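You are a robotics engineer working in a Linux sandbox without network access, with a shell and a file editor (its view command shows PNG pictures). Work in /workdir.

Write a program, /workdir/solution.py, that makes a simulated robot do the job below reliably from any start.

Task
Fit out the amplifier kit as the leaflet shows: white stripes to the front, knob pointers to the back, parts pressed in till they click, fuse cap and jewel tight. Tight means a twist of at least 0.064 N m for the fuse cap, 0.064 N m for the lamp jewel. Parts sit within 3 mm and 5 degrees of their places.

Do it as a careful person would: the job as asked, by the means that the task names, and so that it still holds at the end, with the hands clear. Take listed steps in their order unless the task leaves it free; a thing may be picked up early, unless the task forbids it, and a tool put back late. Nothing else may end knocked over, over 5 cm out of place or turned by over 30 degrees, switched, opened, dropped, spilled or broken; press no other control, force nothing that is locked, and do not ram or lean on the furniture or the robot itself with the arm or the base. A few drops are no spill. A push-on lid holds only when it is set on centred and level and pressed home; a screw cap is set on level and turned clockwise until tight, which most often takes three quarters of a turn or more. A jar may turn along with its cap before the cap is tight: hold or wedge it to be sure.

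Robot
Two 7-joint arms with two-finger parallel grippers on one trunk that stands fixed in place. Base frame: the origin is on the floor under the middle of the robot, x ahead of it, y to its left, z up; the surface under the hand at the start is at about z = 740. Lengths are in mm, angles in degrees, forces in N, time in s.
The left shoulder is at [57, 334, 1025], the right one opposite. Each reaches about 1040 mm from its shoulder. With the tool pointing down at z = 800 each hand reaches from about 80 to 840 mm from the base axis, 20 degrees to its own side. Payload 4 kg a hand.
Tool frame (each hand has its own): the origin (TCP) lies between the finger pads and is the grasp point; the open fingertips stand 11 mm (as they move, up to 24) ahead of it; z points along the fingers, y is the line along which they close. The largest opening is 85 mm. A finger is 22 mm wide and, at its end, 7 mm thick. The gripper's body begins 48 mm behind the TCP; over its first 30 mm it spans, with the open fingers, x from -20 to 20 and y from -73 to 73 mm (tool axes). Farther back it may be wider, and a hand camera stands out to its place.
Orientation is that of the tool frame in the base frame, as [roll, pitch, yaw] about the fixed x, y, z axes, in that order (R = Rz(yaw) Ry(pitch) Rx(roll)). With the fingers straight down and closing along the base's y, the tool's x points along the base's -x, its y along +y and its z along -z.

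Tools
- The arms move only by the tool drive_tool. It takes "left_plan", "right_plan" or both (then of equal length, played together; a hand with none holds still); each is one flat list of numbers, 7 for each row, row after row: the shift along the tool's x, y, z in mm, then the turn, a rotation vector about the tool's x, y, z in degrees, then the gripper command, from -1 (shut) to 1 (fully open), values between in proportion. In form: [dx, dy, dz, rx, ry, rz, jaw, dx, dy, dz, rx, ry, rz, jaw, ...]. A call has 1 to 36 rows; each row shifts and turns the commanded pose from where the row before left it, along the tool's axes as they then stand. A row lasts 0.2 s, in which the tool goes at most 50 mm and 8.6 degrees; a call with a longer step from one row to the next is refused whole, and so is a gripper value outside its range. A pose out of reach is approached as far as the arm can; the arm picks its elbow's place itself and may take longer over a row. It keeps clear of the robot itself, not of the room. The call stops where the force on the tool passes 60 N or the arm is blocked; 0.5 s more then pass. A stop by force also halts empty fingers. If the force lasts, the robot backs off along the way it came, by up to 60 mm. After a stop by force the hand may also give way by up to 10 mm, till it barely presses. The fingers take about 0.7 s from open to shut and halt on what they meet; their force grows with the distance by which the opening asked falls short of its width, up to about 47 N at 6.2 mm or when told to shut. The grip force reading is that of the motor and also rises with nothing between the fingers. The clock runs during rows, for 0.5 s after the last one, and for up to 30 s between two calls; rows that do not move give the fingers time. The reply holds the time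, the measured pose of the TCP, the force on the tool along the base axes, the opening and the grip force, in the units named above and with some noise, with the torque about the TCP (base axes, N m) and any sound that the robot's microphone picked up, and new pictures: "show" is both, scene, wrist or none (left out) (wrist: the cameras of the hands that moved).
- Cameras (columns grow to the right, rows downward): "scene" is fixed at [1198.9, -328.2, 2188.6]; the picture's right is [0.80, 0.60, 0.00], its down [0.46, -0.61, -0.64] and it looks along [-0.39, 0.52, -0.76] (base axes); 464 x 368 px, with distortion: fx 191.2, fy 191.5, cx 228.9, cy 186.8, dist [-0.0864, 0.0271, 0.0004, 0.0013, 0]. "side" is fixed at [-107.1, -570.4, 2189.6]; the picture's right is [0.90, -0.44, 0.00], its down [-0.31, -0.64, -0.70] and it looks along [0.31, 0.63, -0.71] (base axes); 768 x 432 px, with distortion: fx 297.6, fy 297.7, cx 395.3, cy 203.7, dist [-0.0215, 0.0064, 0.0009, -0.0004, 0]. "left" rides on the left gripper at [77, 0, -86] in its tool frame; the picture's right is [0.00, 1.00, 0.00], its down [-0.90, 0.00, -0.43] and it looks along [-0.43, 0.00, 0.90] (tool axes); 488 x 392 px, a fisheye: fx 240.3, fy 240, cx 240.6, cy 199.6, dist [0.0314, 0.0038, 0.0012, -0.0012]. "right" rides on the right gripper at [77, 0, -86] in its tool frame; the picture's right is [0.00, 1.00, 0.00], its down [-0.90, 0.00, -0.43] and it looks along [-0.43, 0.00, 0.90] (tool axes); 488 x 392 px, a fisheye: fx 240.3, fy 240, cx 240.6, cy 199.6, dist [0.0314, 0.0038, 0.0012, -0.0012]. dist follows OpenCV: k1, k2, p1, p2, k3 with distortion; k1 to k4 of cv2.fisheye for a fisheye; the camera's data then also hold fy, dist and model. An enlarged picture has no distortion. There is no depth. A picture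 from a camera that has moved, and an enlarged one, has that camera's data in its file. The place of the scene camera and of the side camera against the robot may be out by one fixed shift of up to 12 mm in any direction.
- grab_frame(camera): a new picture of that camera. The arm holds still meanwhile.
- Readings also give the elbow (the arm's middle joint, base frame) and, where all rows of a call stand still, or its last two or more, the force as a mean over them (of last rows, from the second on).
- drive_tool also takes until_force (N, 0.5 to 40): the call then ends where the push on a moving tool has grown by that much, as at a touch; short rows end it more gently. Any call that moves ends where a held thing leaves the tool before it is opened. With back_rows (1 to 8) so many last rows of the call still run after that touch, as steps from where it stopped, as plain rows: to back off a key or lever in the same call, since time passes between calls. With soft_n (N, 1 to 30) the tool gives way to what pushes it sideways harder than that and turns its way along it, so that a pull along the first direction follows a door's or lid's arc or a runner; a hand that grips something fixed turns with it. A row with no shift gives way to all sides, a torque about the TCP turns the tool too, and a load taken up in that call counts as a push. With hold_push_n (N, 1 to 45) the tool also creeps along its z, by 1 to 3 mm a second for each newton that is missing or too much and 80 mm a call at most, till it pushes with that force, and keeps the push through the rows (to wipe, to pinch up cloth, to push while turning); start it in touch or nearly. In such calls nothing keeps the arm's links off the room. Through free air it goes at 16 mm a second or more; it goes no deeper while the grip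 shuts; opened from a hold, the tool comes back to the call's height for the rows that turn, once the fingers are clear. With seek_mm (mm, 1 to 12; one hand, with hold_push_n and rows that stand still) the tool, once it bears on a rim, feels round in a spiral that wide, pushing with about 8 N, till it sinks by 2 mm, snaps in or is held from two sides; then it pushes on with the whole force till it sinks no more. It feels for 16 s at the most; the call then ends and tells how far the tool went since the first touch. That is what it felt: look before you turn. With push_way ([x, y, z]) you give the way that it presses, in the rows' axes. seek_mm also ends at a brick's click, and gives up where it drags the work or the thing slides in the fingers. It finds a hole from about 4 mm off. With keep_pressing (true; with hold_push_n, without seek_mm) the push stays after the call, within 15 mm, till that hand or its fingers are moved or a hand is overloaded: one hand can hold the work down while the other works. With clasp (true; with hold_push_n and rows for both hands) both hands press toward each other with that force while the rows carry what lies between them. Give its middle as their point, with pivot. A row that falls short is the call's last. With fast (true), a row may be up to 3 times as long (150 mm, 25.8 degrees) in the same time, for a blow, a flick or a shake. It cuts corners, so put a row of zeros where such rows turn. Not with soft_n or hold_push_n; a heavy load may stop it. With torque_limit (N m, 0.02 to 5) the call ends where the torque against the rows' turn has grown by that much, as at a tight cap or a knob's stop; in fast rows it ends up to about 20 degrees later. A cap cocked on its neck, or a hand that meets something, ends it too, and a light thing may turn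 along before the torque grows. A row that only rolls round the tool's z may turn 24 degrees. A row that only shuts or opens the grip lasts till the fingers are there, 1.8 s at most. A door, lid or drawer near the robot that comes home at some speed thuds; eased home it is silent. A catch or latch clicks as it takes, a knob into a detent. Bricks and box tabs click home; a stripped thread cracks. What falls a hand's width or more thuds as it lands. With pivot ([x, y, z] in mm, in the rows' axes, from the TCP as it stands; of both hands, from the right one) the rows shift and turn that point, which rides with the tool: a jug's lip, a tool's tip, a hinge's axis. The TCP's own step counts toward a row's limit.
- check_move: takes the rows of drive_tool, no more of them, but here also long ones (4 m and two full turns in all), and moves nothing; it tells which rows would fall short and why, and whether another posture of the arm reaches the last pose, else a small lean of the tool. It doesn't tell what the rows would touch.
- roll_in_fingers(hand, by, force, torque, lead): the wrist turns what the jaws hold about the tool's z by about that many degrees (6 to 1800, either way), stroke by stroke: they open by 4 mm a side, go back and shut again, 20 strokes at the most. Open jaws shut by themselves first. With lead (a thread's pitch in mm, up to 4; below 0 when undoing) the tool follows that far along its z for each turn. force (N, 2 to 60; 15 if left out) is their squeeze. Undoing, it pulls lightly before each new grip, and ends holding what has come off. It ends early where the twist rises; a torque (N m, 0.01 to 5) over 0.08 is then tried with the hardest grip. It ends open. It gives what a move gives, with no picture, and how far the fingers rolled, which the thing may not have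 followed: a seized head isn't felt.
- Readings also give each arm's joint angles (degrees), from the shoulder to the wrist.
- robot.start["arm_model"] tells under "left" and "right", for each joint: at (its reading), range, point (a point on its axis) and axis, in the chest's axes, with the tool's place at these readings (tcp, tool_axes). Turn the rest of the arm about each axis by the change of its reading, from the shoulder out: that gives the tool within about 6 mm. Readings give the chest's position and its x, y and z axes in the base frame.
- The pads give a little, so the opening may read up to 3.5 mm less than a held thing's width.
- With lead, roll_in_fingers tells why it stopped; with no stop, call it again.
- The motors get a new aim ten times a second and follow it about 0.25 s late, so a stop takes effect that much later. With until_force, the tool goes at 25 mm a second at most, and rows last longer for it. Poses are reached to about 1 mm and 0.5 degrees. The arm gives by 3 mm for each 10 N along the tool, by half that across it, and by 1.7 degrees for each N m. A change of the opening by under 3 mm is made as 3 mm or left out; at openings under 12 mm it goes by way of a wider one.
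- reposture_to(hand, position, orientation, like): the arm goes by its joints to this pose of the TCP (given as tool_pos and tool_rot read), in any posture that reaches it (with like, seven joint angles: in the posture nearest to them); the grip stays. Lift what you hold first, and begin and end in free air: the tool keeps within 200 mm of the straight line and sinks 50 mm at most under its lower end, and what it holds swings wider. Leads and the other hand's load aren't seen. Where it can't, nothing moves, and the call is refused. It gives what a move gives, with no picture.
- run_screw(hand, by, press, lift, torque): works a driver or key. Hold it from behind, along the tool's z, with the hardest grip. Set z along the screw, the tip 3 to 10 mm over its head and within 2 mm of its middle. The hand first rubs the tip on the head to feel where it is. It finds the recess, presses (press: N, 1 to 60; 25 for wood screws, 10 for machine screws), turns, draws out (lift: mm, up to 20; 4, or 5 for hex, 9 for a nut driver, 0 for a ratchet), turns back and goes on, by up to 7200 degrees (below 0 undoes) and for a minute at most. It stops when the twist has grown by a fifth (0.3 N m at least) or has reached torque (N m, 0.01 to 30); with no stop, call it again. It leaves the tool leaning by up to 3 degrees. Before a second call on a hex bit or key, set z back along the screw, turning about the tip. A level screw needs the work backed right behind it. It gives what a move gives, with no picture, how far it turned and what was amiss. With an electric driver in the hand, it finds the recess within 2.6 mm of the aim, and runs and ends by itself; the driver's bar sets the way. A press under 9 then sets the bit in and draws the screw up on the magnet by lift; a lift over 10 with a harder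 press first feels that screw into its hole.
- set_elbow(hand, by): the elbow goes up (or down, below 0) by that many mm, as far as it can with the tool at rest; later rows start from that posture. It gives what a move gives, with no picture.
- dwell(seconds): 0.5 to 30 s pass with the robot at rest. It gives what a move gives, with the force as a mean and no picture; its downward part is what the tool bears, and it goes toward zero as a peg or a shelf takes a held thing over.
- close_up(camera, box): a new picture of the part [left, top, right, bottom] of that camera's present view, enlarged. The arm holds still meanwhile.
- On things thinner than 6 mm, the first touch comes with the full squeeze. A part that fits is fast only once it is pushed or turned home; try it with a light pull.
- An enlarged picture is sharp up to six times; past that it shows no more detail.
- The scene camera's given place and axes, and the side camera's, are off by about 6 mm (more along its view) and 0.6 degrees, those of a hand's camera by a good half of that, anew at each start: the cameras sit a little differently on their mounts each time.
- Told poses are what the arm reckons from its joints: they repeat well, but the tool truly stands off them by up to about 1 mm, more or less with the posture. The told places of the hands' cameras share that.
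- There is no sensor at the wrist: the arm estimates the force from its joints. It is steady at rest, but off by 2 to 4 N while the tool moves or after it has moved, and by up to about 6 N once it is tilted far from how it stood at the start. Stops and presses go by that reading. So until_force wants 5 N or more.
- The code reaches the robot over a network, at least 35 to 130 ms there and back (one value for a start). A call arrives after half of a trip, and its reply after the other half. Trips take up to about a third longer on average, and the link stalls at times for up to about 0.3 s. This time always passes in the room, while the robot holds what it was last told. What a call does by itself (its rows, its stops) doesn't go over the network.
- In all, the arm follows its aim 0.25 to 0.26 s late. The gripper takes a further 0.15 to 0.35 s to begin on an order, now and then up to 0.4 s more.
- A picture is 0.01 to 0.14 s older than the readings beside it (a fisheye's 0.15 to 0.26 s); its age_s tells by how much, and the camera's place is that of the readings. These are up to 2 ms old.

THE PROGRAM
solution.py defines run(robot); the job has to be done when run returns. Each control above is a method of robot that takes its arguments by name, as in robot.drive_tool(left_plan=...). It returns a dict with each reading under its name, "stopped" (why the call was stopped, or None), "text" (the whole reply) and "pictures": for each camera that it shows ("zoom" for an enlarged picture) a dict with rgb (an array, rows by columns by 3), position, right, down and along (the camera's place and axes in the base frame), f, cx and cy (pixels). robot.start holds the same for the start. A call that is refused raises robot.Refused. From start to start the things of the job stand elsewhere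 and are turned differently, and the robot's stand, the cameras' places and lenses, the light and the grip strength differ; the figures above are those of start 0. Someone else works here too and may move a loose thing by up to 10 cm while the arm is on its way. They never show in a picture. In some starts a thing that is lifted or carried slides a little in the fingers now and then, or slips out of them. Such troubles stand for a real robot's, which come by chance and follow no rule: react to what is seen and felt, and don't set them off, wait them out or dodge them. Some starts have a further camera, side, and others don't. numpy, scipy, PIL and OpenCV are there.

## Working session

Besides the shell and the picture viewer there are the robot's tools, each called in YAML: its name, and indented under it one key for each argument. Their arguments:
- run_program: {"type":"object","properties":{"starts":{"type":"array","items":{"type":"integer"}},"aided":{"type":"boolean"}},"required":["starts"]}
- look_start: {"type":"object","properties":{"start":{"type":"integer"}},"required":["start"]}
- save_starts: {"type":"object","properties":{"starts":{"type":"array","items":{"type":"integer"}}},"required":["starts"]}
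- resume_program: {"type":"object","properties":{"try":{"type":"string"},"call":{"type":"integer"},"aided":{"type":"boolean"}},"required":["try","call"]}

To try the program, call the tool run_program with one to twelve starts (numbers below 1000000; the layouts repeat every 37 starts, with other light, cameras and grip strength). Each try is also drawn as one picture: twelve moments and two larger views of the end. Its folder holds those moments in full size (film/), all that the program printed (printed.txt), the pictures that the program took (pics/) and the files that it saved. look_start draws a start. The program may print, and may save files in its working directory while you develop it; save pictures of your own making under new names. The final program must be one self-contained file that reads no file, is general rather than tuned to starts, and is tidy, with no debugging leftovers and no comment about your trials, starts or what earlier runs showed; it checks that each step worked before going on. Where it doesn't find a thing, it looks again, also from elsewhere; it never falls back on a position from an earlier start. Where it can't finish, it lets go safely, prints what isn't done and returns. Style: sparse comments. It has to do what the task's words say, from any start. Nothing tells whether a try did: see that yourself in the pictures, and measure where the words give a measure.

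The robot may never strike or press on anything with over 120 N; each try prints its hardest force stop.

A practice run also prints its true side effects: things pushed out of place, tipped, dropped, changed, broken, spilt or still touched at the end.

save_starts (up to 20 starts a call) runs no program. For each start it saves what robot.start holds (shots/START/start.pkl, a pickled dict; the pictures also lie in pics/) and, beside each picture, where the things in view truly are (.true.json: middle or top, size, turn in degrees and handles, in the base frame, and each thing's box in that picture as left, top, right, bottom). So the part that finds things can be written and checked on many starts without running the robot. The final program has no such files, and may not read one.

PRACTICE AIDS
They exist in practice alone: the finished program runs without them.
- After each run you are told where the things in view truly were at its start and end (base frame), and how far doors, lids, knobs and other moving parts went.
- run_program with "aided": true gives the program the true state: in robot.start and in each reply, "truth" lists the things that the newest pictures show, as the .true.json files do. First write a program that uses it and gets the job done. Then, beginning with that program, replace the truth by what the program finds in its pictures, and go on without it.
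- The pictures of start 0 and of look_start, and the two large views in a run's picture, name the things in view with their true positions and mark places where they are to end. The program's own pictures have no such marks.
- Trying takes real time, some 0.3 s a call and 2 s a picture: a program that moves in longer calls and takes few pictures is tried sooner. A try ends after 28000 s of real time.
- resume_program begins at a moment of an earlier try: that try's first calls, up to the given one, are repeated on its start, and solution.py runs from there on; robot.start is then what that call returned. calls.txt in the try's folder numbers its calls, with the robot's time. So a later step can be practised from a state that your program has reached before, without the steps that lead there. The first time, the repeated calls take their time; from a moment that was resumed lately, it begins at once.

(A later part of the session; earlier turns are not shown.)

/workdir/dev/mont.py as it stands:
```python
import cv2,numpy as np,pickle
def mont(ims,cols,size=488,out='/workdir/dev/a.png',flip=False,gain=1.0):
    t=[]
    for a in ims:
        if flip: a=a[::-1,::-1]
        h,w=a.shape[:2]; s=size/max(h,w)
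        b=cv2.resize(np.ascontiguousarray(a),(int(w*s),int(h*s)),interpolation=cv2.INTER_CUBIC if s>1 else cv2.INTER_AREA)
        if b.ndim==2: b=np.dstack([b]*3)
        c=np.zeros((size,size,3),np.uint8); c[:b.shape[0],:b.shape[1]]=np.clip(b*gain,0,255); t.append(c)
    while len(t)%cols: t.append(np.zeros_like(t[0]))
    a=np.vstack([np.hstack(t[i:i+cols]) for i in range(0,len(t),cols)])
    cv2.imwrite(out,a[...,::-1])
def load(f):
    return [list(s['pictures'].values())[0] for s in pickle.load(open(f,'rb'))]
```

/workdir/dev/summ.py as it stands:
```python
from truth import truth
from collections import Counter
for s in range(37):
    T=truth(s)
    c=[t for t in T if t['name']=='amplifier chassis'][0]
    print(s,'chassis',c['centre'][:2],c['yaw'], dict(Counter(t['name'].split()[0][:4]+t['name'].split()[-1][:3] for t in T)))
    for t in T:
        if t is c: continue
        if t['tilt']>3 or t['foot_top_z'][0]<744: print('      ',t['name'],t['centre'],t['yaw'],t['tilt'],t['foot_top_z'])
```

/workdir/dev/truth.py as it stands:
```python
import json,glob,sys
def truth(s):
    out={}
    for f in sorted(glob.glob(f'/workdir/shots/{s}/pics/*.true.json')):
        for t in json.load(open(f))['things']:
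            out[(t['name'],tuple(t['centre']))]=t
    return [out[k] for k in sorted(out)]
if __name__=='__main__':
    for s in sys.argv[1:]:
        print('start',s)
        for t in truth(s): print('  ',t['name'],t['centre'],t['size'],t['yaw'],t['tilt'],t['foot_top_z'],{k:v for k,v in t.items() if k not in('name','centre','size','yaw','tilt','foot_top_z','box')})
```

run_program:
  starts: [0,1,2,3,4,5,6,7,8,9,10,11]
  aided: true

```text
start 0: the program ran to its end; ended at 12 s after 18 calls; force stops 0; side effects: none; picture: runs/006_start0/film.png
truly, at the start (base frame, mm): amplifier chassis middle [559.0, 22.0, 799.0], turned -90.0 degrees; output valve middle [708.0, 417.0, 795.0], turned -66.0 degrees; output valve middle [717.0, 286.0, 795.0], turned -121.0 degrees; rectifier valve middle [713.0, 352.0, 797.0], turned -36.0 degrees; plug-in capacitor middle [660.0, 479.0, 777.0], turned 90.0 degrees; plug-in capacitor middle [652.0, 281.0, 782.0], turned -56.0 degrees; preamp valve middle [647.0, 347.0, 781.0], turned -136.0 degrees; preamp valve middle [568.0, 530.0, 754.0], turned -110.0 degrees; preamp valve middle [581.0, 342.0, 781.0], turned -46.0 degrees; preamp valve middle [586.0, 276.0, 781.0], turned -111.0 degrees; valve shield middle [714.0, -234.0, 786.0], turned -89.0 degrees; valve shield middle [715.0, -300.0, 786.0], turned -89.0 degrees; valve shield middle [716.0, -366.0, 786.0], turned -89.0 degrees; valve shield middle [650.0, -366.0, 786.0], turned -89.0 degrees; control knob middle [650.0, -230.0, 755.0], turned -64.0 degrees; control knob middle [660.0, -272.0, 755.0], turned -129.0 degrees
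truly, at the end (base frame, mm): amplifier chassis middle [559.0, 22.0, 799.0], turned -90.0 degrees; mains fuse middle [582.0, -235.0, 762.0], turned -89.0 degrees; output valve middle [708.0, 417.0, 795.0], turned -66.0 degrees; output valve middle [717.0, 286.0, 795.0], turned -121.0 degrees; rectifier valve middle [713.0, 352.0, 797.0], turned -36.0 degrees; plug-in capacitor middle [660.0, 479.0, 777.0], turned 90.0 degrees; plug-in capacitor middle [652.0, 281.0, 782.0], turned -56.0 degrees; preamp valve middle [647.0, 347.0, 781.0], turned -136.0 degrees; preamp valve middle [568.0, 530.0, 754.0], turned -110.0 degrees; preamp valve middle [581.0, 342.0, 781.0], turned -46.0 degrees; preamp valve middle [586.0, 276.0, 781.0], turned -111.0 degrees; valve shield middle [714.0, -234.0, 786.0], turned -89.0 degrees; valve shield middle [715.0, -300.0, 786.0], turned -89.0 degrees; valve shield middle [716.0, -366.0, 786.0], turned -89.0 degrees; valve shield middle [650.0, -366.0, 786.0], turned -89.0 degrees; control knob middle [650.0, -230.0, 755.0], turned -64.0 degrees

start 1: the program ran to its end; ended at 12 s after 18 calls; force stops 0; side effects: none; picture: runs/006_start1/film.png
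truly, at the start (base frame, mm): amplifier chassis middle [604.0, 70.0, 799.0], turned -92.0 degrees; mains fuse middle [594.0, -189.0, 762.0], turned -90.0 degrees; output valve middle [726.0, 481.0, 795.0], turned -70.0 degrees; output valve middle [726.0, 349.0, 795.0], turned -125.0 degrees; rectifier valve middle [726.0, 415.0, 797.0], turned -40.0 degrees; plug-in capacitor middle [660.0, 481.0, 782.0], turned -105.0 degrees; plug-in capacitor middle [660.0, 349.0, 782.0], turned -60.0 degrees; preamp valve middle [660.0, 415.0, 781.0], turned -140.0 degrees; preamp valve middle [540.0, 552.0, 754.0], turned -140.0 degrees; preamp valve middle [594.0, 415.0, 781.0], turned -50.0 degrees; preamp valve middle [594.0, 349.0, 781.0], turned -115.0 degrees; valve shield middle [726.0, -189.0, 786.0], turned -90.0 degrees; valve shield middle [726.0, -255.0, 786.0], turned -90.0 degrees; valve shield middle [726.0, -321.0, 786.0], turned -90.0 degrees; valve shield middle [660.0, -321.0, 786.0], turned -90.0 degrees; control knob middle [662.0, -185.0, 755.0], turned -65.0 degrees
truly, at the end (base frame, mm): amplifier chassis middle [604.0, 70.0, 799.0], turned -92.0 degrees; mains fuse middle [594.0, -189.0, 762.0], turned -90.0 degrees; output valve middle [726.0, 481.0, 795.0], turned -70.0 degrees; output valve middle [726.0, 349.0, 795.0], turned -125.0 degrees; rectifier valve middle [726.0, 415.0, 797.0], turned -40.0 degrees; plug-in capacitor middle [660.0, 481.0, 782.0], turned -105.0 degrees; plug-in capacitor middle [660.0, 349.0, 782.0], turned -60.0 degrees; preamp valve middle [660.0, 415.0, 781.0], turned -140.0 degrees; preamp valve middle [540.0, 552.0, 754.0], turned -140.0 degrees; preamp valve middle [594.0, 415.0, 781.0], turned -50.0 degrees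; preamp valve middle [594.0, 349.0, 781.0], turned -115.0 degrees; valve shield middle [726.0, -189.0, 786.0], turned -90.0 degrees; valve shield middle [726.0, -255.0, 786.0], turned -90.0 degrees; valve shield middle [726.0, -321.0, 786.0], turned -90.0 degrees; valve shield middle [660.0, -321.0, 786.0], turned -90.0 degrees; control knob middle [662.0, -185.0, 755.0], turned -65.0 degrees
['left hand out of reach, approached as far as the arm can: row 5 (row 5: joint 1 at its end (1 is at the shoulder); short by 41.0 mm and 1.0 degrees)'] None

start 2: the program ran to its end; ended at 12 s after 18 calls; force stops 0; side effects: none; picture: runs/006_start2/film.png
truly, at the start (base frame, mm): amplifier chassis middle [589.0, 28.0, 799.0], turned -89.0 degrees; output valve middle [710.0, 425.0, 795.0], turned -68.0 degrees; output valve middle [716.0, 294.0, 795.0], turned -123.0 degrees; rectifier valve middle [713.0, 360.0, 797.0], turned -38.0 degrees; plug-in capacitor middle [726.0, 516.0, 757.0], turned -90.0 degrees; plug-in capacitor middle [650.0, 291.0, 782.0], turned -58.0 degrees; preamp valve middle [647.0, 357.0, 781.0], turned -138.0 degrees; preamp valve middle [578.0, 420.0, 781.0], turned -78.0 degrees; preamp valve middle [581.0, 354.0, 781.0], turned -48.0 degrees; preamp valve middle [584.0, 288.0, 781.0], turned -113.0 degrees; valve shield middle [750.0, -247.0, 786.0], turned -89.0 degrees; valve shield middle [751.0, -313.0, 786.0], turned -89.0 degrees; valve shield middle [752.0, -379.0, 786.0], turned -89.0 degrees; valve shield middle [686.0, -380.0, 786.0], turned -89.0 degrees; control knob middle [686.0, -244.0, 755.0], turned -64.0 degrees; control knob middle [697.0, -286.0, 755.0], turned -129.0 degrees
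truly, at the end (base frame, mm): amplifier chassis middle [589.0, 28.0, 799.0], turned -89.0 degrees; mains fuse middle [618.0, -250.0, 762.0], turned -89.0 degrees; output valve middle [710.0, 425.0, 795.0], turned -68.0 degrees; output valve middle [716.0, 294.0, 795.0], turned -123.0 degrees; rectifier valve middle [713.0, 360.0, 797.0], turned -38.0 degrees; plug-in capacitor middle [726.0, 516.0, 757.0], turned -90.0 degrees; plug-in capacitor middle [650.0, 291.0, 782.0], turned -58.0 degrees; preamp valve middle [647.0, 357.0, 781.0], turned -138.0 degrees; preamp valve middle [578.0, 420.0, 781.0], turned -78.0 degrees; preamp valve middle [581.0, 354.0, 781.0], turned -48.0 degrees; preamp valve middle [584.0, 288.0, 781.0], turned -113.0 degrees; valve shield middle [750.0, -247.0, 786.0], turned -89.0 degrees; valve shield middle [751.0, -313.0, 786.0], turned -89.0 degrees; valve shield middle [752.0, -379.0, 786.0], turned -89.0 degrees; valve shield middle [686.0, -380.0, 786.0], turned -89.0 degrees; control knob middle [686.0, -244.0, 755.0], turned -64.0 degrees

start 3: the program ran to its end; ended at 12 s after 18 calls; force stops 0; side effects: none; picture: runs/006_start3/film.png
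truly, at the start (base frame, mm): amplifier chassis middle [558.0, -122.0, 799.0], turned -79.0 degrees; mains fuse middle [544.0, -389.0, 762.0], turned -90.0 degrees; output valve middle [676.0, 281.0, 795.0], turned -70.0 degrees; output valve middle [676.0, 149.0, 795.0], turned -125.0 degrees; rectifier valve middle [676.0, 215.0, 797.0], turned -40.0 degrees; plug-in capacitor middle [610.0, 281.0, 782.0], turned -105.0 degrees; plug-in capacitor middle [610.0, 149.0, 782.0], turned -60.0 degrees; preamp valve middle [610.0, 215.0, 781.0], turned -140.0 degrees; preamp valve middle [544.0, 281.0, 781.0], turned -80.0 degrees; preamp valve middle [544.0, 215.0, 781.0], turned -50.0 degrees; preamp valve middle [491.0, 322.0, 754.0], turned 149.0 degrees; valve shield middle [676.0, -389.0, 786.0], turned -90.0 degrees; valve shield middle [676.0, -455.0, 786.0], turned -90.0 degrees; valve shield middle [682.0, -508.0, 786.0], turned 96.0 degrees; valve shield middle [610.0, -521.0, 786.0], turned -90.0 degrees; control knob middle [612.0, -385.0, 755.0], turned -65.0 degrees
truly, at the end (base frame, mm): amplifier chassis middle [558.0, -122.0, 799.0], turned -79.0 degrees; mains fuse middle [544.0, -389.0, 762.0], turned -90.0 degrees; output valve middle [676.0, 281.0, 795.0], turned -70.0 degrees; output valve middle [676.0, 149.0, 795.0], turned -125.0 degrees; rectifier valve middle [676.0, 215.0, 797.0], turned -40.0 degrees; plug-in capacitor middle [610.0, 281.0, 782.0], turned -105.0 degrees; plug-in capacitor middle [610.0, 149.0, 782.0], turned -60.0 degrees; preamp valve middle [610.0, 215.0, 781.0], turned -140.0 degrees; preamp valve middle [544.0, 281.0, 781.0], turned -80.0 degrees; preamp valve middle [544.0, 215.0, 781.0], turned -50.0 degrees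; preamp valve middle [491.0, 322.0, 754.0], turned 149.0 degrees; valve shield middle [676.0, -389.0, 786.0], turned -90.0 degrees; valve shield middle [676.0, -455.0, 786.0], turned -90.0 degrees; valve shield middle [682.0, -508.0, 786.0], turned 96.0 degrees; valve shield middle [610.0, -521.0, 786.0], turned -90.0 degrees; control knob middle [612.0, -385.0, 755.0], turned -65.0 degrees
['right hand out of reach, approached as far as the arm can: row 10 (row 10: joint 6, 7 at its end (1 is at the shoulder); short by 29.0 mm and 0.0 degrees)'] None

start 4: the program ran to its end; ended at 14 s after 18 calls; force stops 0; side effects: none; picture: runs/006_start4/film.png
truly, at the start (base frame, mm): amplifier chassis middle [513.0, -77.0, 799.0], turned -93.0 degrees; mains fuse middle [532.0, -338.0, 762.0], turned -91.0 degrees; output valve middle [676.0, 331.0, 795.0], turned -70.0 degrees; output valve middle [716.0, 123.0, 758.0], turned -81.0 degrees; rectifier valve middle [676.0, 265.0, 797.0], turned -40.0 degrees; plug-in capacitor middle [610.0, 331.0, 782.0], turned -105.0 degrees; plug-in capacitor middle [543.0, 198.0, 782.0], turned -25.0 degrees; preamp valve middle [610.0, 265.0, 781.0], turned -140.0 degrees; preamp valve middle [544.0, 331.0, 781.0], turned -80.0 degrees; preamp valve middle [544.0, 265.0, 781.0], turned -50.0 degrees; preamp valve middle [484.0, 368.0, 754.0], turned 166.0 degrees; valve shield middle [722.0, -298.0, 758.0], turned -85.0 degrees; valve shield middle [663.0, -405.0, 786.0], turned -91.0 degrees; valve shield middle [662.0, -471.0, 786.0], turned -91.0 degrees; valve shield middle [596.0, -470.0, 786.0], turned -91.0 degrees; control knob middle [600.0, -334.0, 755.0], turned -66.0 degrees
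truly, at the end (base frame, mm): amplifier chassis middle [513.0, -77.0, 799.0], turned -93.0 degrees; mains fuse middle [532.0, -338.0, 762.0], turned -91.0 degrees; output valve middle [676.0, 331.0, 795.0], turned -70.0 degrees; output valve middle [716.0, 123.0, 758.0], turned -81.0 degrees; rectifier valve middle [676.0, 265.0, 797.0], turned -40.0 degrees; plug-in capacitor middle [610.0, 331.0, 782.0], turned -105.0 degrees; plug-in capacitor middle [543.0, 198.0, 782.0], turned -25.0 degrees; preamp valve middle [610.0, 265.0, 781.0], turned -140.0 degrees; preamp valve middle [544.0, 331.0, 781.0], turned -80.0 degrees; preamp valve middle [544.0, 265.0, 781.0], turned -50.0 degrees; preamp valve middle [484.0, 368.0, 754.0], turned 166.0 degrees; valve shield middle [722.0, -298.0, 758.0], turned -85.0 degrees; valve shield middle [663.0, -405.0, 786.0], turned -91.0 degrees; valve shield middle [662.0, -471.0, 786.0], turned -91.0 degrees; valve shield middle [596.0, -470.0, 786.0], turned -91.0 degrees; control knob middle [600.0, -334.0, 755.0], turned -66.0 degrees
['right hand out of reach, approached as far as the arm can: row 9 (row 9: joint 6, 7 at its end (1 is at the shoulder); short by 29.0 mm and 0.0 degrees)'] None

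start 5: the program ran to its end; ended at 12 s after 18 calls; force stops 0; side effects: none; picture: runs/006_start5/film.png
truly, at the start (base frame, mm): amplifier chassis middle [514.0, -20.0, 799.0], turned -17.0 degrees; output valve middle [675.0, 379.0, 795.0], turned -77.0 degrees; output valve middle [659.0, 248.0, 795.0], turned -132.0 degrees; rectifier valve middle [667.0, 313.0, 797.0], turned -47.0 degrees; plug-in capacitor middle [609.0, 387.0, 782.0], turned -112.0 degrees; plug-in capacitor middle [593.0, 256.0, 782.0], turned -67.0 degrees; preamp valve middle [601.0, 321.0, 781.0], turned -147.0 degrees; preamp valve middle [544.0, 395.0, 781.0], turned -87.0 degrees; preamp valve middle [536.0, 329.0, 781.0], turned -57.0 degrees; preamp valve middle [528.0, 264.0, 781.0], turned -122.0 degrees; valve shield middle [713.0, -294.0, 786.0], turned -90.0 degrees; valve shield middle [712.0, -359.0, 786.0], turned -90.0 degrees; valve shield middle [712.0, -425.0, 786.0], turned -90.0 degrees; valve shield middle [646.0, -425.0, 786.0], turned -90.0 degrees; control knob middle [649.0, -289.0, 755.0], turned -65.0 degrees; control knob middle [658.0, -331.0, 755.0], turned -130.0 degrees
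truly, at the end (base frame, mm): amplifier chassis middle [514.0, -20.0, 799.0], turned -17.0 degrees; mains fuse middle [581.0, -293.0, 762.0], turned -90.0 degrees; output valve middle [675.0, 379.0, 795.0], turned -77.0 degrees; output valve middle [659.0, 248.0, 795.0], turned -132.0 degrees; rectifier valve middle [667.0, 313.0, 797.0], turned -47.0 degrees; plug-in capacitor middle [609.0, 387.0, 782.0], turned -112.0 degrees; plug-in capacitor middle [593.0, 256.0, 782.0], turned -67.0 degrees; preamp valve middle [601.0, 321.0, 781.0], turned -147.0 degrees; preamp valve middle [544.0, 395.0, 781.0], turned -87.0 degrees; preamp valve middle [536.0, 329.0, 781.0], turned -57.0 degrees; preamp valve middle [528.0, 264.0, 781.0], turned -122.0 degrees; valve shield middle [713.0, -294.0, 786.0], turned -90.0 degrees; valve shield middle [712.0, -359.0, 786.0], turned -90.0 degrees; valve shield middle [712.0, -425.0, 786.0], turned -90.0 degrees; valve shield middle [646.0, -425.0, 786.0], turned -90.0 degrees; control knob middle [649.0, -289.0, 755.0], turned -65.0 degrees

start 6: the program ran to its end; ended at 13 s after 18 calls; force stops 0; side effects: none; picture: runs/006_start6/film.png
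truly, at the start (base frame, mm): amplifier chassis middle [551.0, -118.0, 799.0], turned 79.0 degrees; mains fuse middle [542.0, -386.0, 762.0], turned -93.0 degrees; output valve middle [730.0, 321.0, 758.0], turned 5.0 degrees; output valve middle [676.0, 149.0, 795.0], turned -125.0 degrees; rectifier valve middle [676.0, 215.0, 797.0], turned -40.0 degrees; plug-in capacitor middle [610.0, 281.0, 782.0], turned -105.0 degrees; plug-in capacitor middle [610.0, 149.0, 782.0], turned -60.0 degrees; preamp valve middle [610.0, 215.0, 781.0], turned -140.0 degrees; preamp valve middle [544.0, 281.0, 781.0], turned -80.0 degrees; preamp valve middle [493.0, 253.0, 754.0], turned -4.0 degrees; preamp valve middle [544.0, 149.0, 781.0], turned -115.0 degrees; valve shield middle [674.0, -392.0, 786.0], turned -93.0 degrees; valve shield middle [670.0, -458.0, 786.0], turned -93.0 degrees; valve shield middle [667.0, -524.0, 786.0], turned -93.0 degrees; valve shield middle [601.0, -521.0, 786.0], turned -93.0 degrees; control knob middle [610.0, -385.0, 755.0], turned -68.0 degrees
truly, at the end (base frame, mm): amplifier chassis middle [551.0, -118.0, 799.0], turned 79.0 degrees; mains fuse middle [542.0, -386.0, 762.0], turned -93.0 degrees; output valve middle [730.0, 321.0, 758.0], turned 5.0 degrees; output valve middle [676.0, 149.0, 795.0], turned -125.0 degrees; rectifier valve middle [676.0, 215.0, 797.0], turned -40.0 degrees; plug-in capacitor middle [610.0, 281.0, 782.0], turned -105.0 degrees; plug-in capacitor middle [610.0, 149.0, 782.0], turned -60.0 degrees; preamp valve middle [610.0, 215.0, 781.0], turned -140.0 degrees; preamp valve middle [544.0, 281.0, 781.0], turned -80.0 degrees; preamp valve middle [493.0, 253.0, 754.0], turned -4.0 degrees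; preamp valve middle [544.0, 149.0, 781.0], turned -115.0 degrees; valve shield middle [674.0, -392.0, 786.0], turned -93.0 degrees; valve shield middle [670.0, -458.0, 786.0], turned -93.0 degrees; valve shield middle [667.0, -524.0, 786.0], turned -93.0 degrees; valve shield middle [601.0, -521.0, 786.0], turned -93.0 degrees; control knob middle [610.0, -385.0, 755.0], turned -68.0 degrees
['right hand out of reach, approached as far as the arm can: row 9 (row 9: joint 1 at its end (1 is at the shoulder); short by 23.0 mm and 0.0 degrees)'] None

start 7: the program ran to its end; ended at 12 s after 18 calls; force stops 0; side effects: none; picture: runs/006_start7/film.png
truly, at the start (base frame, mm): amplifier chassis middle [621.0, -108.0, 799.0], turned 142.0 degrees; output valve middle [776.0, 281.0, 795.0], turned -70.0 degrees; output valve middle [776.0, 149.0, 795.0], turned -125.0 degrees; rectifier valve middle [776.0, 215.0, 797.0], turned -40.0 degrees; plug-in capacitor middle [710.0, 281.0, 782.0], turned -105.0 degrees; plug-in capacitor middle [710.0, 149.0, 782.0], turned -60.0 degrees; preamp valve middle [710.0, 215.0, 781.0], turned -140.0 degrees; preamp valve middle [703.0, 384.0, 754.0], turned 90.0 degrees; preamp valve middle [589.0, 246.0, 754.0], turned -31.0 degrees; preamp valve middle [644.0, 149.0, 781.0], turned -115.0 degrees; valve shield middle [775.0, -398.0, 786.0], turned -92.0 degrees; valve shield middle [773.0, -464.0, 786.0], turned -92.0 degrees; valve shield middle [770.0, -530.0, 786.0], turned -92.0 degrees; valve shield middle [715.0, -518.0, 764.0], turned 29.0 degrees; control knob middle [711.0, -392.0, 755.0], turned -67.0 degrees; control knob middle [720.0, -434.0, 755.0], turned -132.0 degrees
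truly, at the end (base frame, mm): amplifier chassis middle [621.0, -108.0, 799.0], turned 142.0 degrees; mains fuse middle [643.0, -393.0, 762.0], turned -92.0 degrees; output valve middle [776.0, 281.0, 795.0], turned -70.0 degrees; output valve middle [776.0, 149.0, 795.0], turned -125.0 degrees; rectifier valve middle [776.0, 215.0, 797.0], turned -40.0 degrees; plug-in capacitor middle [710.0, 281.0, 782.0], turned -105.0 degrees; plug-in capacitor middle [710.0, 149.0, 782.0], turned -60.0 degrees; preamp valve middle [710.0, 215.0, 781.0], turned -140.0 degrees; preamp valve middle [703.0, 384.0, 754.0], turned 90.0 degrees; preamp valve middle [589.0, 246.0, 754.0], turned -31.0 degrees; preamp valve middle [644.0, 149.0, 781.0], turned -115.0 degrees; valve shield middle [775.0, -398.0, 786.0], turned -92.0 degrees; valve shield middle [773.0, -464.0, 786.0], turned -92.0 degrees; valve shield middle [770.0, -530.0, 786.0], turned -92.0 degrees; valve shield middle [715.0, -518.0, 764.0], turned 29.0 degrees; control knob middle [711.0, -392.0, 755.0], turned -67.0 degrees

start 8: the program ran to its end; ended at 13 s after 18 calls; force stops 0; side effects: none; picture: runs/006_start8/film.png
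truly, at the start (base frame, mm): amplifier chassis middle [525.0, -117.0, 799.0], turned -174.0 degrees; mains fuse middle [596.0, -290.0, 762.0], turned -89.0 degrees; output valve middle [726.0, 381.0, 795.0], turned -70.0 degrees; output valve middle [726.0, 249.0, 795.0], turned -125.0 degrees; rectifier valve middle [726.0, 315.0, 797.0], turned -40.0 degrees; plug-in capacitor middle [660.0, 381.0, 782.0], turned -105.0 degrees; plug-in capacitor middle [660.0, 249.0, 782.0], turned -60.0 degrees; preamp valve middle [623.0, 464.0, 754.0], turned -21.0 degrees; preamp valve middle [507.0, 531.0, 754.0], turned -55.0 degrees; preamp valve middle [594.0, 315.0, 781.0], turned -50.0 degrees; preamp valve middle [594.0, 249.0, 781.0], turned -115.0 degrees; valve shield middle [728.0, -289.0, 786.0], turned -89.0 degrees; valve shield middle [729.0, -355.0, 786.0], turned -89.0 degrees; valve shield middle [729.0, -421.0, 786.0], turned -89.0 degrees; valve shield middle [663.0, -422.0, 786.0], turned -89.0 degrees; control knob middle [664.0, -286.0, 755.0], turned -64.0 degrees
truly, at the end (base frame, mm): amplifier chassis middle [525.0, -117.0, 799.0], turned -174.0 degrees; mains fuse middle [596.0, -290.0, 762.0], turned -89.0 degrees; output valve middle [726.0, 381.0, 795.0], turned -70.0 degrees; output valve middle [726.0, 249.0, 795.0], turned -125.0 degrees; rectifier valve middle [726.0, 315.0, 797.0], turned -40.0 degrees; plug-in capacitor middle [660.0, 381.0, 782.0], turned -105.0 degrees; plug-in capacitor middle [660.0, 249.0, 782.0], turned -60.0 degrees; preamp valve middle [623.0, 464.0, 754.0], turned -21.0 degrees; preamp valve middle [507.0, 531.0, 754.0], turned -55.0 degrees; preamp valve middle [594.0, 315.0, 781.0], turned -50.0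 degrees; preamp valve middle [594.0, 249.0, 781.0], turned -115.0 degrees; valve shield middle [728.0, -289.0, 786.0], turned -89.0 degrees; valve shield middle [729.0, -355.0, 786.0], turned -89.0 degrees; valve shield middle [729.0, -421.0, 786.0], turned -89.0 degrees; valve shield middle [663.0, -422.0, 786.0], turned -89.0 degrees; control knob middle [664.0, -286.0, 755.0], turned -64.0 degrees

start 9: the program ran to its end; ended at 13 s after 18 calls; force stops 0; side effects: none; picture: runs/006_start9/film.png
truly, at the start (base frame, mm): amplifier chassis middle [571.0, -104.0, 799.0], turned -20.0 degrees; output valve middle [723.0, 325.0, 795.0], turned -69.0 degrees; output valve middle [726.0, 193.0, 795.0], turned -124.0 degrees; rectifier valve middle [724.0, 259.0, 797.0], turned -39.0 degrees; plug-in capacitor middle [657.0, 323.0, 782.0], turned -104.0 degrees; plug-in capacitor middle [660.0, 191.0, 782.0], turned -59.0 degrees; preamp valve middle [658.0, 257.0, 781.0], turned -139.0 degrees; preamp valve middle [591.0, 321.0, 781.0], turned -79.0 degrees; preamp valve middle [593.0, 255.0, 781.0], turned -49.0 degrees; preamp valve middle [594.0, 189.0, 781.0], turned -114.0 degrees; valve shield middle [711.0, -321.0, 786.0], turned -88.0 degrees; valve shield middle [713.0, -387.0, 786.0], turned -88.0 degrees; valve shield middle [716.0, -453.0, 786.0], turned -88.0 degrees; valve shield middle [650.0, -455.0, 786.0], turned -88.0 degrees; control knob middle [647.0, -319.0, 755.0], turned -63.0 degrees; control knob middle [658.0, -361.0, 755.0], turned -128.0 degrees
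truly, at the end (base frame, mm): amplifier chassis middle [571.0, -104.0, 799.0], turned -20.0 degrees; mains fuse middle [579.0, -326.0, 762.0], turned -88.0 degrees; output valve middle [723.0, 325.0, 795.0], turned -69.0 degrees; output valve middle [726.0, 193.0, 795.0], turned -124.0 degrees; rectifier valve middle [724.0, 259.0, 797.0], turned -39.0 degrees; plug-in capacitor middle [657.0, 323.0, 782.0], turned -104.0 degrees; plug-in capacitor middle [660.0, 191.0, 782.0], turned -59.0 degrees; preamp valve middle [658.0, 257.0, 781.0], turned -139.0 degrees; preamp valve middle [591.0, 321.0, 781.0], turned -79.0 degrees; preamp valve middle [593.0, 255.0, 781.0], turned -49.0 degrees; preamp valve middle [594.0, 189.0, 781.0], turned -114.0 degrees; valve shield middle [711.0, -321.0, 786.0], turned -88.0 degrees; valve shield middle [713.0, -387.0, 786.0], turned -88.0 degrees; valve shield middle [716.0, -453.0, 786.0], turned -88.0 degrees; valve shield middle [650.0, -455.0, 786.0], turned -88.0 degrees; control knob middle [647.0, -319.0, 755.0], turned -63.0 degrees

start 10: the program ran to its end; ended at 11 s after 18 calls; force stops 0; side effects: none; picture: runs/006_start10/film.png
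truly, at the start (base frame, mm): amplifier chassis middle [620.0, 5.0, 799.0], turned -6.0 degrees; mains fuse middle [631.0, -232.0, 762.0], turned -80.0 degrees; output valve middle [782.0, 419.0, 795.0], turned -78.0 degrees; output valve middle [764.0, 289.0, 795.0], turned -133.0 degrees; rectifier valve middle [773.0, 354.0, 797.0], turned -48.0 degrees; plug-in capacitor middle [717.0, 428.0, 782.0], turned -113.0 degrees; plug-in capacitor middle [699.0, 298.0, 782.0], turned -68.0 degrees; preamp valve middle [708.0, 363.0, 781.0], turned -148.0 degrees; preamp valve middle [652.0, 437.0, 781.0], turned -88.0 degrees; preamp valve middle [643.0, 372.0, 781.0], turned -58.0 degrees; preamp valve middle [634.0, 307.0, 781.0], turned -123.0 degrees; valve shield middle [761.0, -209.0, 786.0], turned -80.0 degrees; valve shield middle [772.0, -274.0, 786.0], turned -80.0 degrees; valve shield middle [784.0, -338.0, 786.0], turned -80.0 degrees; valve shield middle [719.0, -350.0, 786.0], turned -80.0 degrees; control knob middle [697.0, -216.0, 755.0], turned -55.0 degrees
truly, at the end (base frame, mm): amplifier chassis middle [620.0, 5.0, 799.0], turned -6.0 degrees; mains fuse middle [631.0, -232.0, 762.0], turned -80.0 degrees; output valve middle [782.0, 419.0, 795.0], turned -78.0 degrees; output valve middle [764.0, 289.0, 795.0], turned -133.0 degrees; rectifier valve middle [773.0, 354.0, 797.0], turned -48.0 degrees; plug-in capacitor middle [717.0, 428.0, 782.0], turned -113.0 degrees; plug-in capacitor middle [699.0, 298.0, 782.0], turned -68.0 degrees; preamp valve middle [708.0, 363.0, 781.0], turned -148.0 degrees; preamp valve middle [652.0, 437.0, 781.0], turned -88.0 degrees; preamp valve middle [643.0, 372.0, 781.0], turned -58.0 degrees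; preamp valve middle [634.0, 307.0, 781.0], turned -123.0 degrees; valve shield middle [761.0, -209.0, 786.0], turned -80.0 degrees; valve shield middle [772.0, -274.0, 786.0], turned -80.0 degrees; valve shield middle [784.0, -338.0, 786.0], turned -80.0 degrees; valve shield middle [719.0, -350.0, 786.0], turned -80.0 degrees; control knob middle [697.0, -216.0, 755.0], turned -55.0 degrees

start 11: the program ran to its end; ended at 12 s after 18 calls; force stops 0; side effects: none; picture: runs/006_start11/film.png
truly, at the start (base frame, mm): amplifier chassis middle [519.0, 75.0, 799.0], turned 7.0 degrees; output valve middle [725.0, 386.0, 795.0], turned -69.0 degrees; output valve middle [728.0, 254.0, 795.0], turned -124.0 degrees; rectifier valve middle [726.0, 320.0, 797.0], turned -39.0 degrees; plug-in capacitor middle [659.0, 384.0, 782.0], turned -104.0 degrees; plug-in capacitor middle [662.0, 252.0, 782.0], turned -59.0 degrees; preamp valve middle [660.0, 318.0, 781.0], turned -139.0 degrees; preamp valve middle [593.0, 383.0, 781.0], turned -79.0 degrees; preamp valve middle [594.0, 317.0, 781.0], turned -49.0 degrees; preamp valve middle [596.0, 251.0, 781.0], turned -114.0 degrees; valve shield middle [760.0, -263.0, 786.0], turned -89.0 degrees; valve shield middle [761.0, -329.0, 786.0], turned -89.0 degrees; valve shield middle [762.0, -395.0, 786.0], turned -89.0 degrees; valve shield middle [696.0, -395.0, 786.0], turned -89.0 degrees; control knob middle [696.0, -259.0, 755.0], turned -64.0 degrees; control knob middle [707.0, -301.0, 755.0], turned -129.0 degrees
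truly, at the end (base frame, mm): amplifier chassis middle [519.0, 75.0, 799.0], turned 7.0 degrees; mains fuse middle [628.0, -264.0, 762.0], turned -89.0 degrees; output valve middle [725.0, 386.0, 795.0], turned -69.0 degrees; output valve middle [728.0, 254.0, 795.0], turned -124.0 degrees; rectifier valve middle [726.0, 320.0, 797.0], turned -39.0 degrees; plug-in capacitor middle [659.0, 384.0, 782.0], turned -104.0 degrees; plug-in capacitor middle [662.0, 252.0, 782.0], turned -59.0 degrees; preamp valve middle [660.0, 318.0, 781.0], turned -139.0 degrees; preamp valve middle [593.0, 383.0, 781.0], turned -79.0 degrees; preamp valve middle [594.0, 317.0, 781.0], turned -49.0 degrees; preamp valve middle [596.0, 251.0, 781.0], turned -114.0 degrees; valve shield middle [760.0, -263.0, 786.0], turned -89.0 degrees; valve shield middle [761.0, -329.0, 786.0], turned -89.0 degrees; valve shield middle [762.0, -395.0, 786.0], turned -89.0 degrees; valve shield middle [696.0, -395.0, 786.0], turned -89.0 degrees; control knob middle [696.0, -259.0, 755.0], turned -64.0 degrees
```

```bash
cd /workdir
cat > dev/cam.py <<'E'
import numpy as np, cv2
def project(p, X):
    X=np.asarray(X,float)-p['position']
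    c=np.stack([X@p['right'],X@p['down'],X@p['along']],-1)
    if p.get('model')=='fisheye':
        r=np.hypot(c[...,0],c[...,1])+1e-9; th=np.arctan2(r,c[...,2]); k=p['dist']; t2=th*th
        d=th*(1+t2*(k[0]+t2*(k[1]+t2*(k[2]+t2*k[3]))))/r
    else: d=1/c[...,2]
    return np.stack([p['cx']+p['f']*c[...,0]*d, p['cy']+p.get('fy',p['f'])*c[...,1]*d],-1)
def ortho(p,x0,x1,y0,y1,z,res=1.0):
    xs=np.arange(x1,x0,-res); ys=np.arange(y1,y0,-res)
    X=np.stack(list(np.meshgrid(xs,ys,indexing='ij'))+[np.full((len(xs),len(ys)),z)],-1)
    uv=project(p,X).astype(np.float32)
    return cv2.remap(p['rgb'],uv[...,0],uv[...,1],cv2.INTER_CUBIC)
E
cd dev; python3 - <<'E'
from mont import *; from cam import *; from truth import truth
import pickle
ims=[]
for s in range(12):
    S=pickle.load(open(f'../runs/006_start{s}/saves.pkl','rb'))
    ims.append(S[11]['pictures']['zoom']['rgb'][::-1,::-1])
mont(ims,4,size=380,gain=1.3)
ims=[]
for s in range(12,37):
    d=pickle.load(open(f'../shots/{s}/start.pkl','rb'))
    sh=np.median([t['centre'] for t in truth(s) if t['name']=='valve shield'],0)
    o=ortho(d['pictures']['right'],sh[0]-200,sh[0]+100,sh[1]-130,sh[1]+170,750)
    cv2.putText(o,str(s),(5,20),0,0.7,(255,255,0),2)
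    ims.append(o)
mont(ims,5,size=320,gain=1.3,out='b.png')
E
```

```text
(no output)
```

View /workdir/dev/a.png

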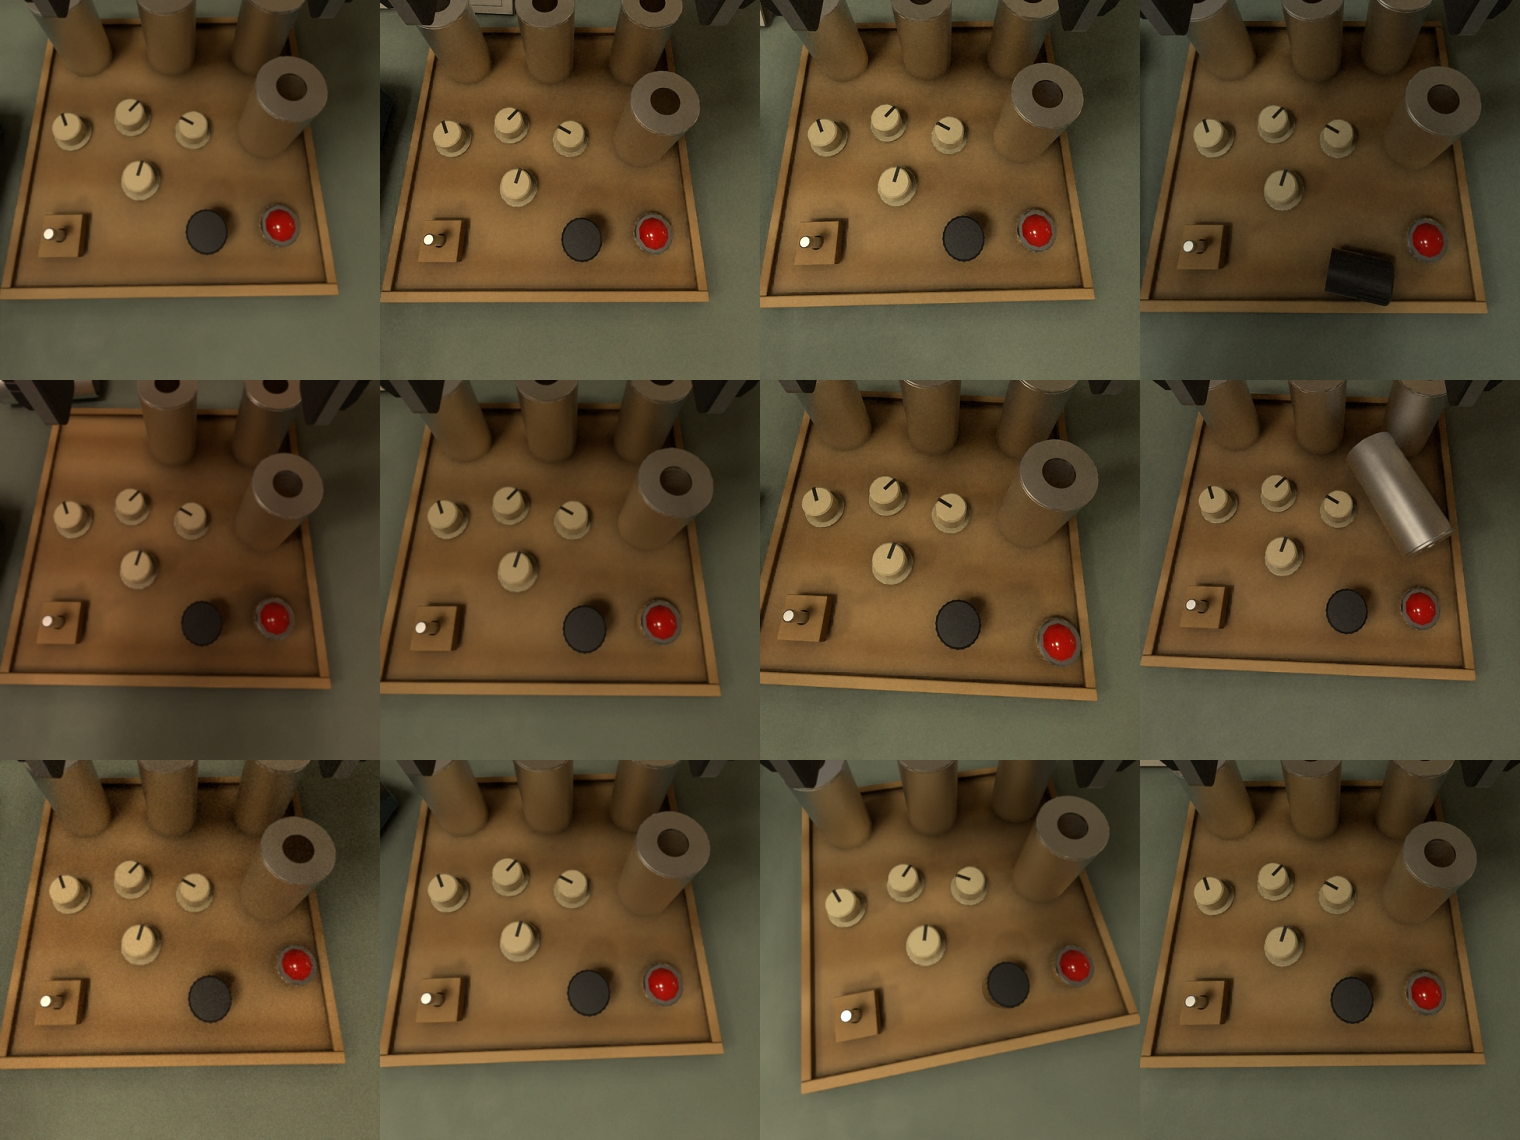

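View /workdir/dev/b.png

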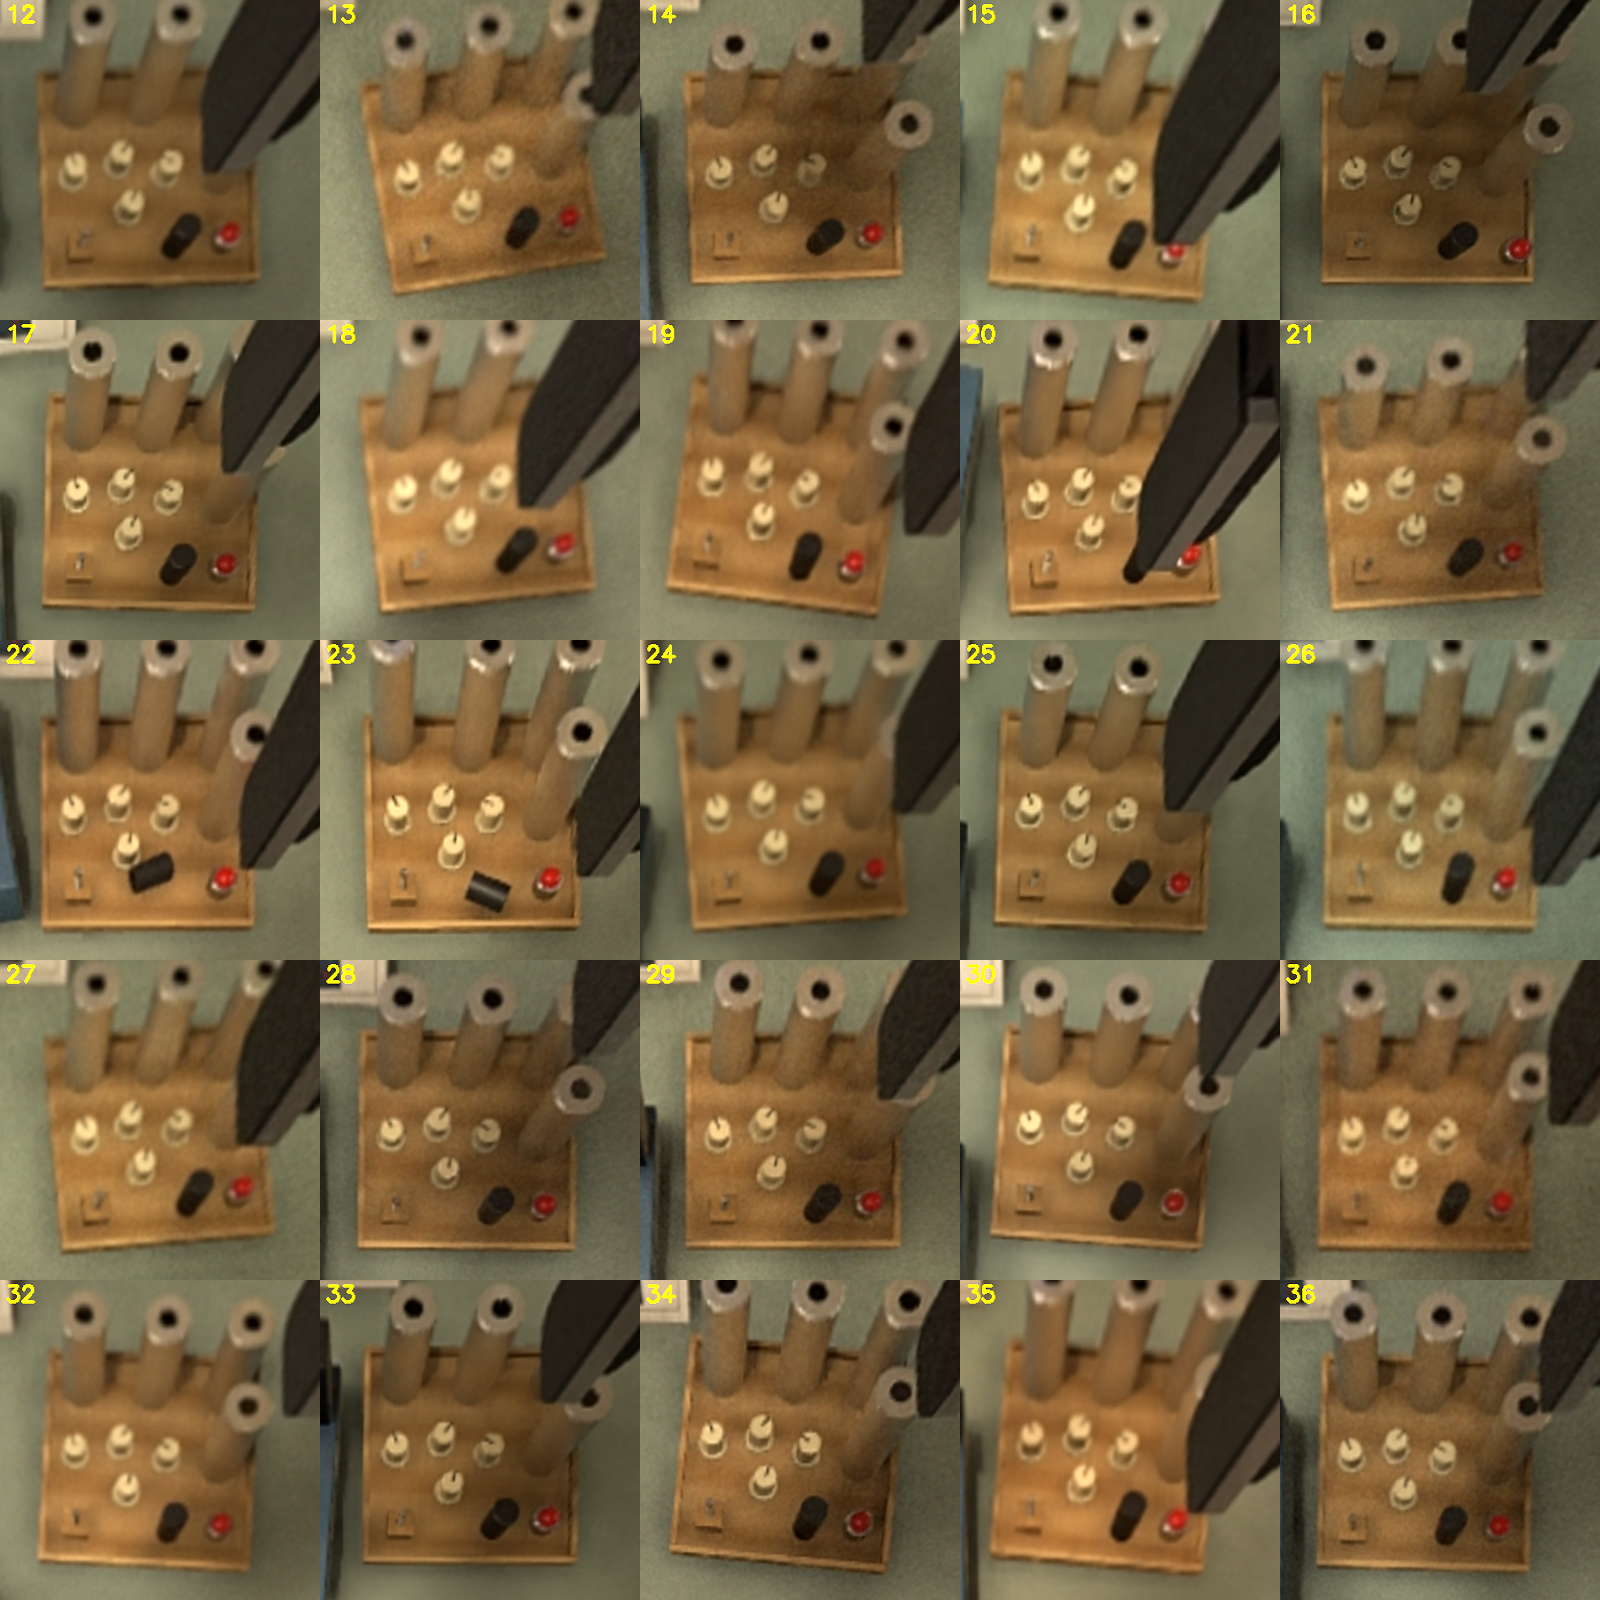

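```bash
cd /workdir
cd dev; python3 - <<'E'
from mont import *; from cam import *
import pickle
from scipy.optimize import least_squares
from scipy.spatial.transform import Rotation as Rot
from truth import truth
# triangulate cream discs in all views of start 0
V=[]
for f in ['003_start0','005_start0','006_start0']:
    for i,s in enumerate(pickle.load(open(f'../runs/{f}/saves.pkl','rb'))):
        for c,p in s['pictures'].items():
            if c in('scene','side'): continue
            V.append((f,i,c,p))
p=[v[3] for v in V if v[0]=='003_start0' and v[1]==13][0]
ims=[]
for z in (800,):
    o=ortho(p,439,679,-198,242,z,1/3.)
    for y in range(-200,201,20): cv2.line(o,(int((220-y)*3),0),(int((220-y)*3),12),(255,255,0),1); cv2.putText(o,str(y),(int((220-y)*3)-12,25),0,0.35,(255,255,0),1)
    for x in range(-100,101,20): cv2.line(o,(0,int((120-x)*3)),(12,int((120-x)*3)),(255,255,0),1); cv2.putText(o,str(x),(14,int((120-x)*3)+4),0,0.35,(255,255,0),1)
    ims.append(o)
cv2.imwrite('a.png',np.clip(np.vstack(ims)*1.4,0,255).astype(np.uint8)[...,::-1])
E
```

```text
(no output)
```

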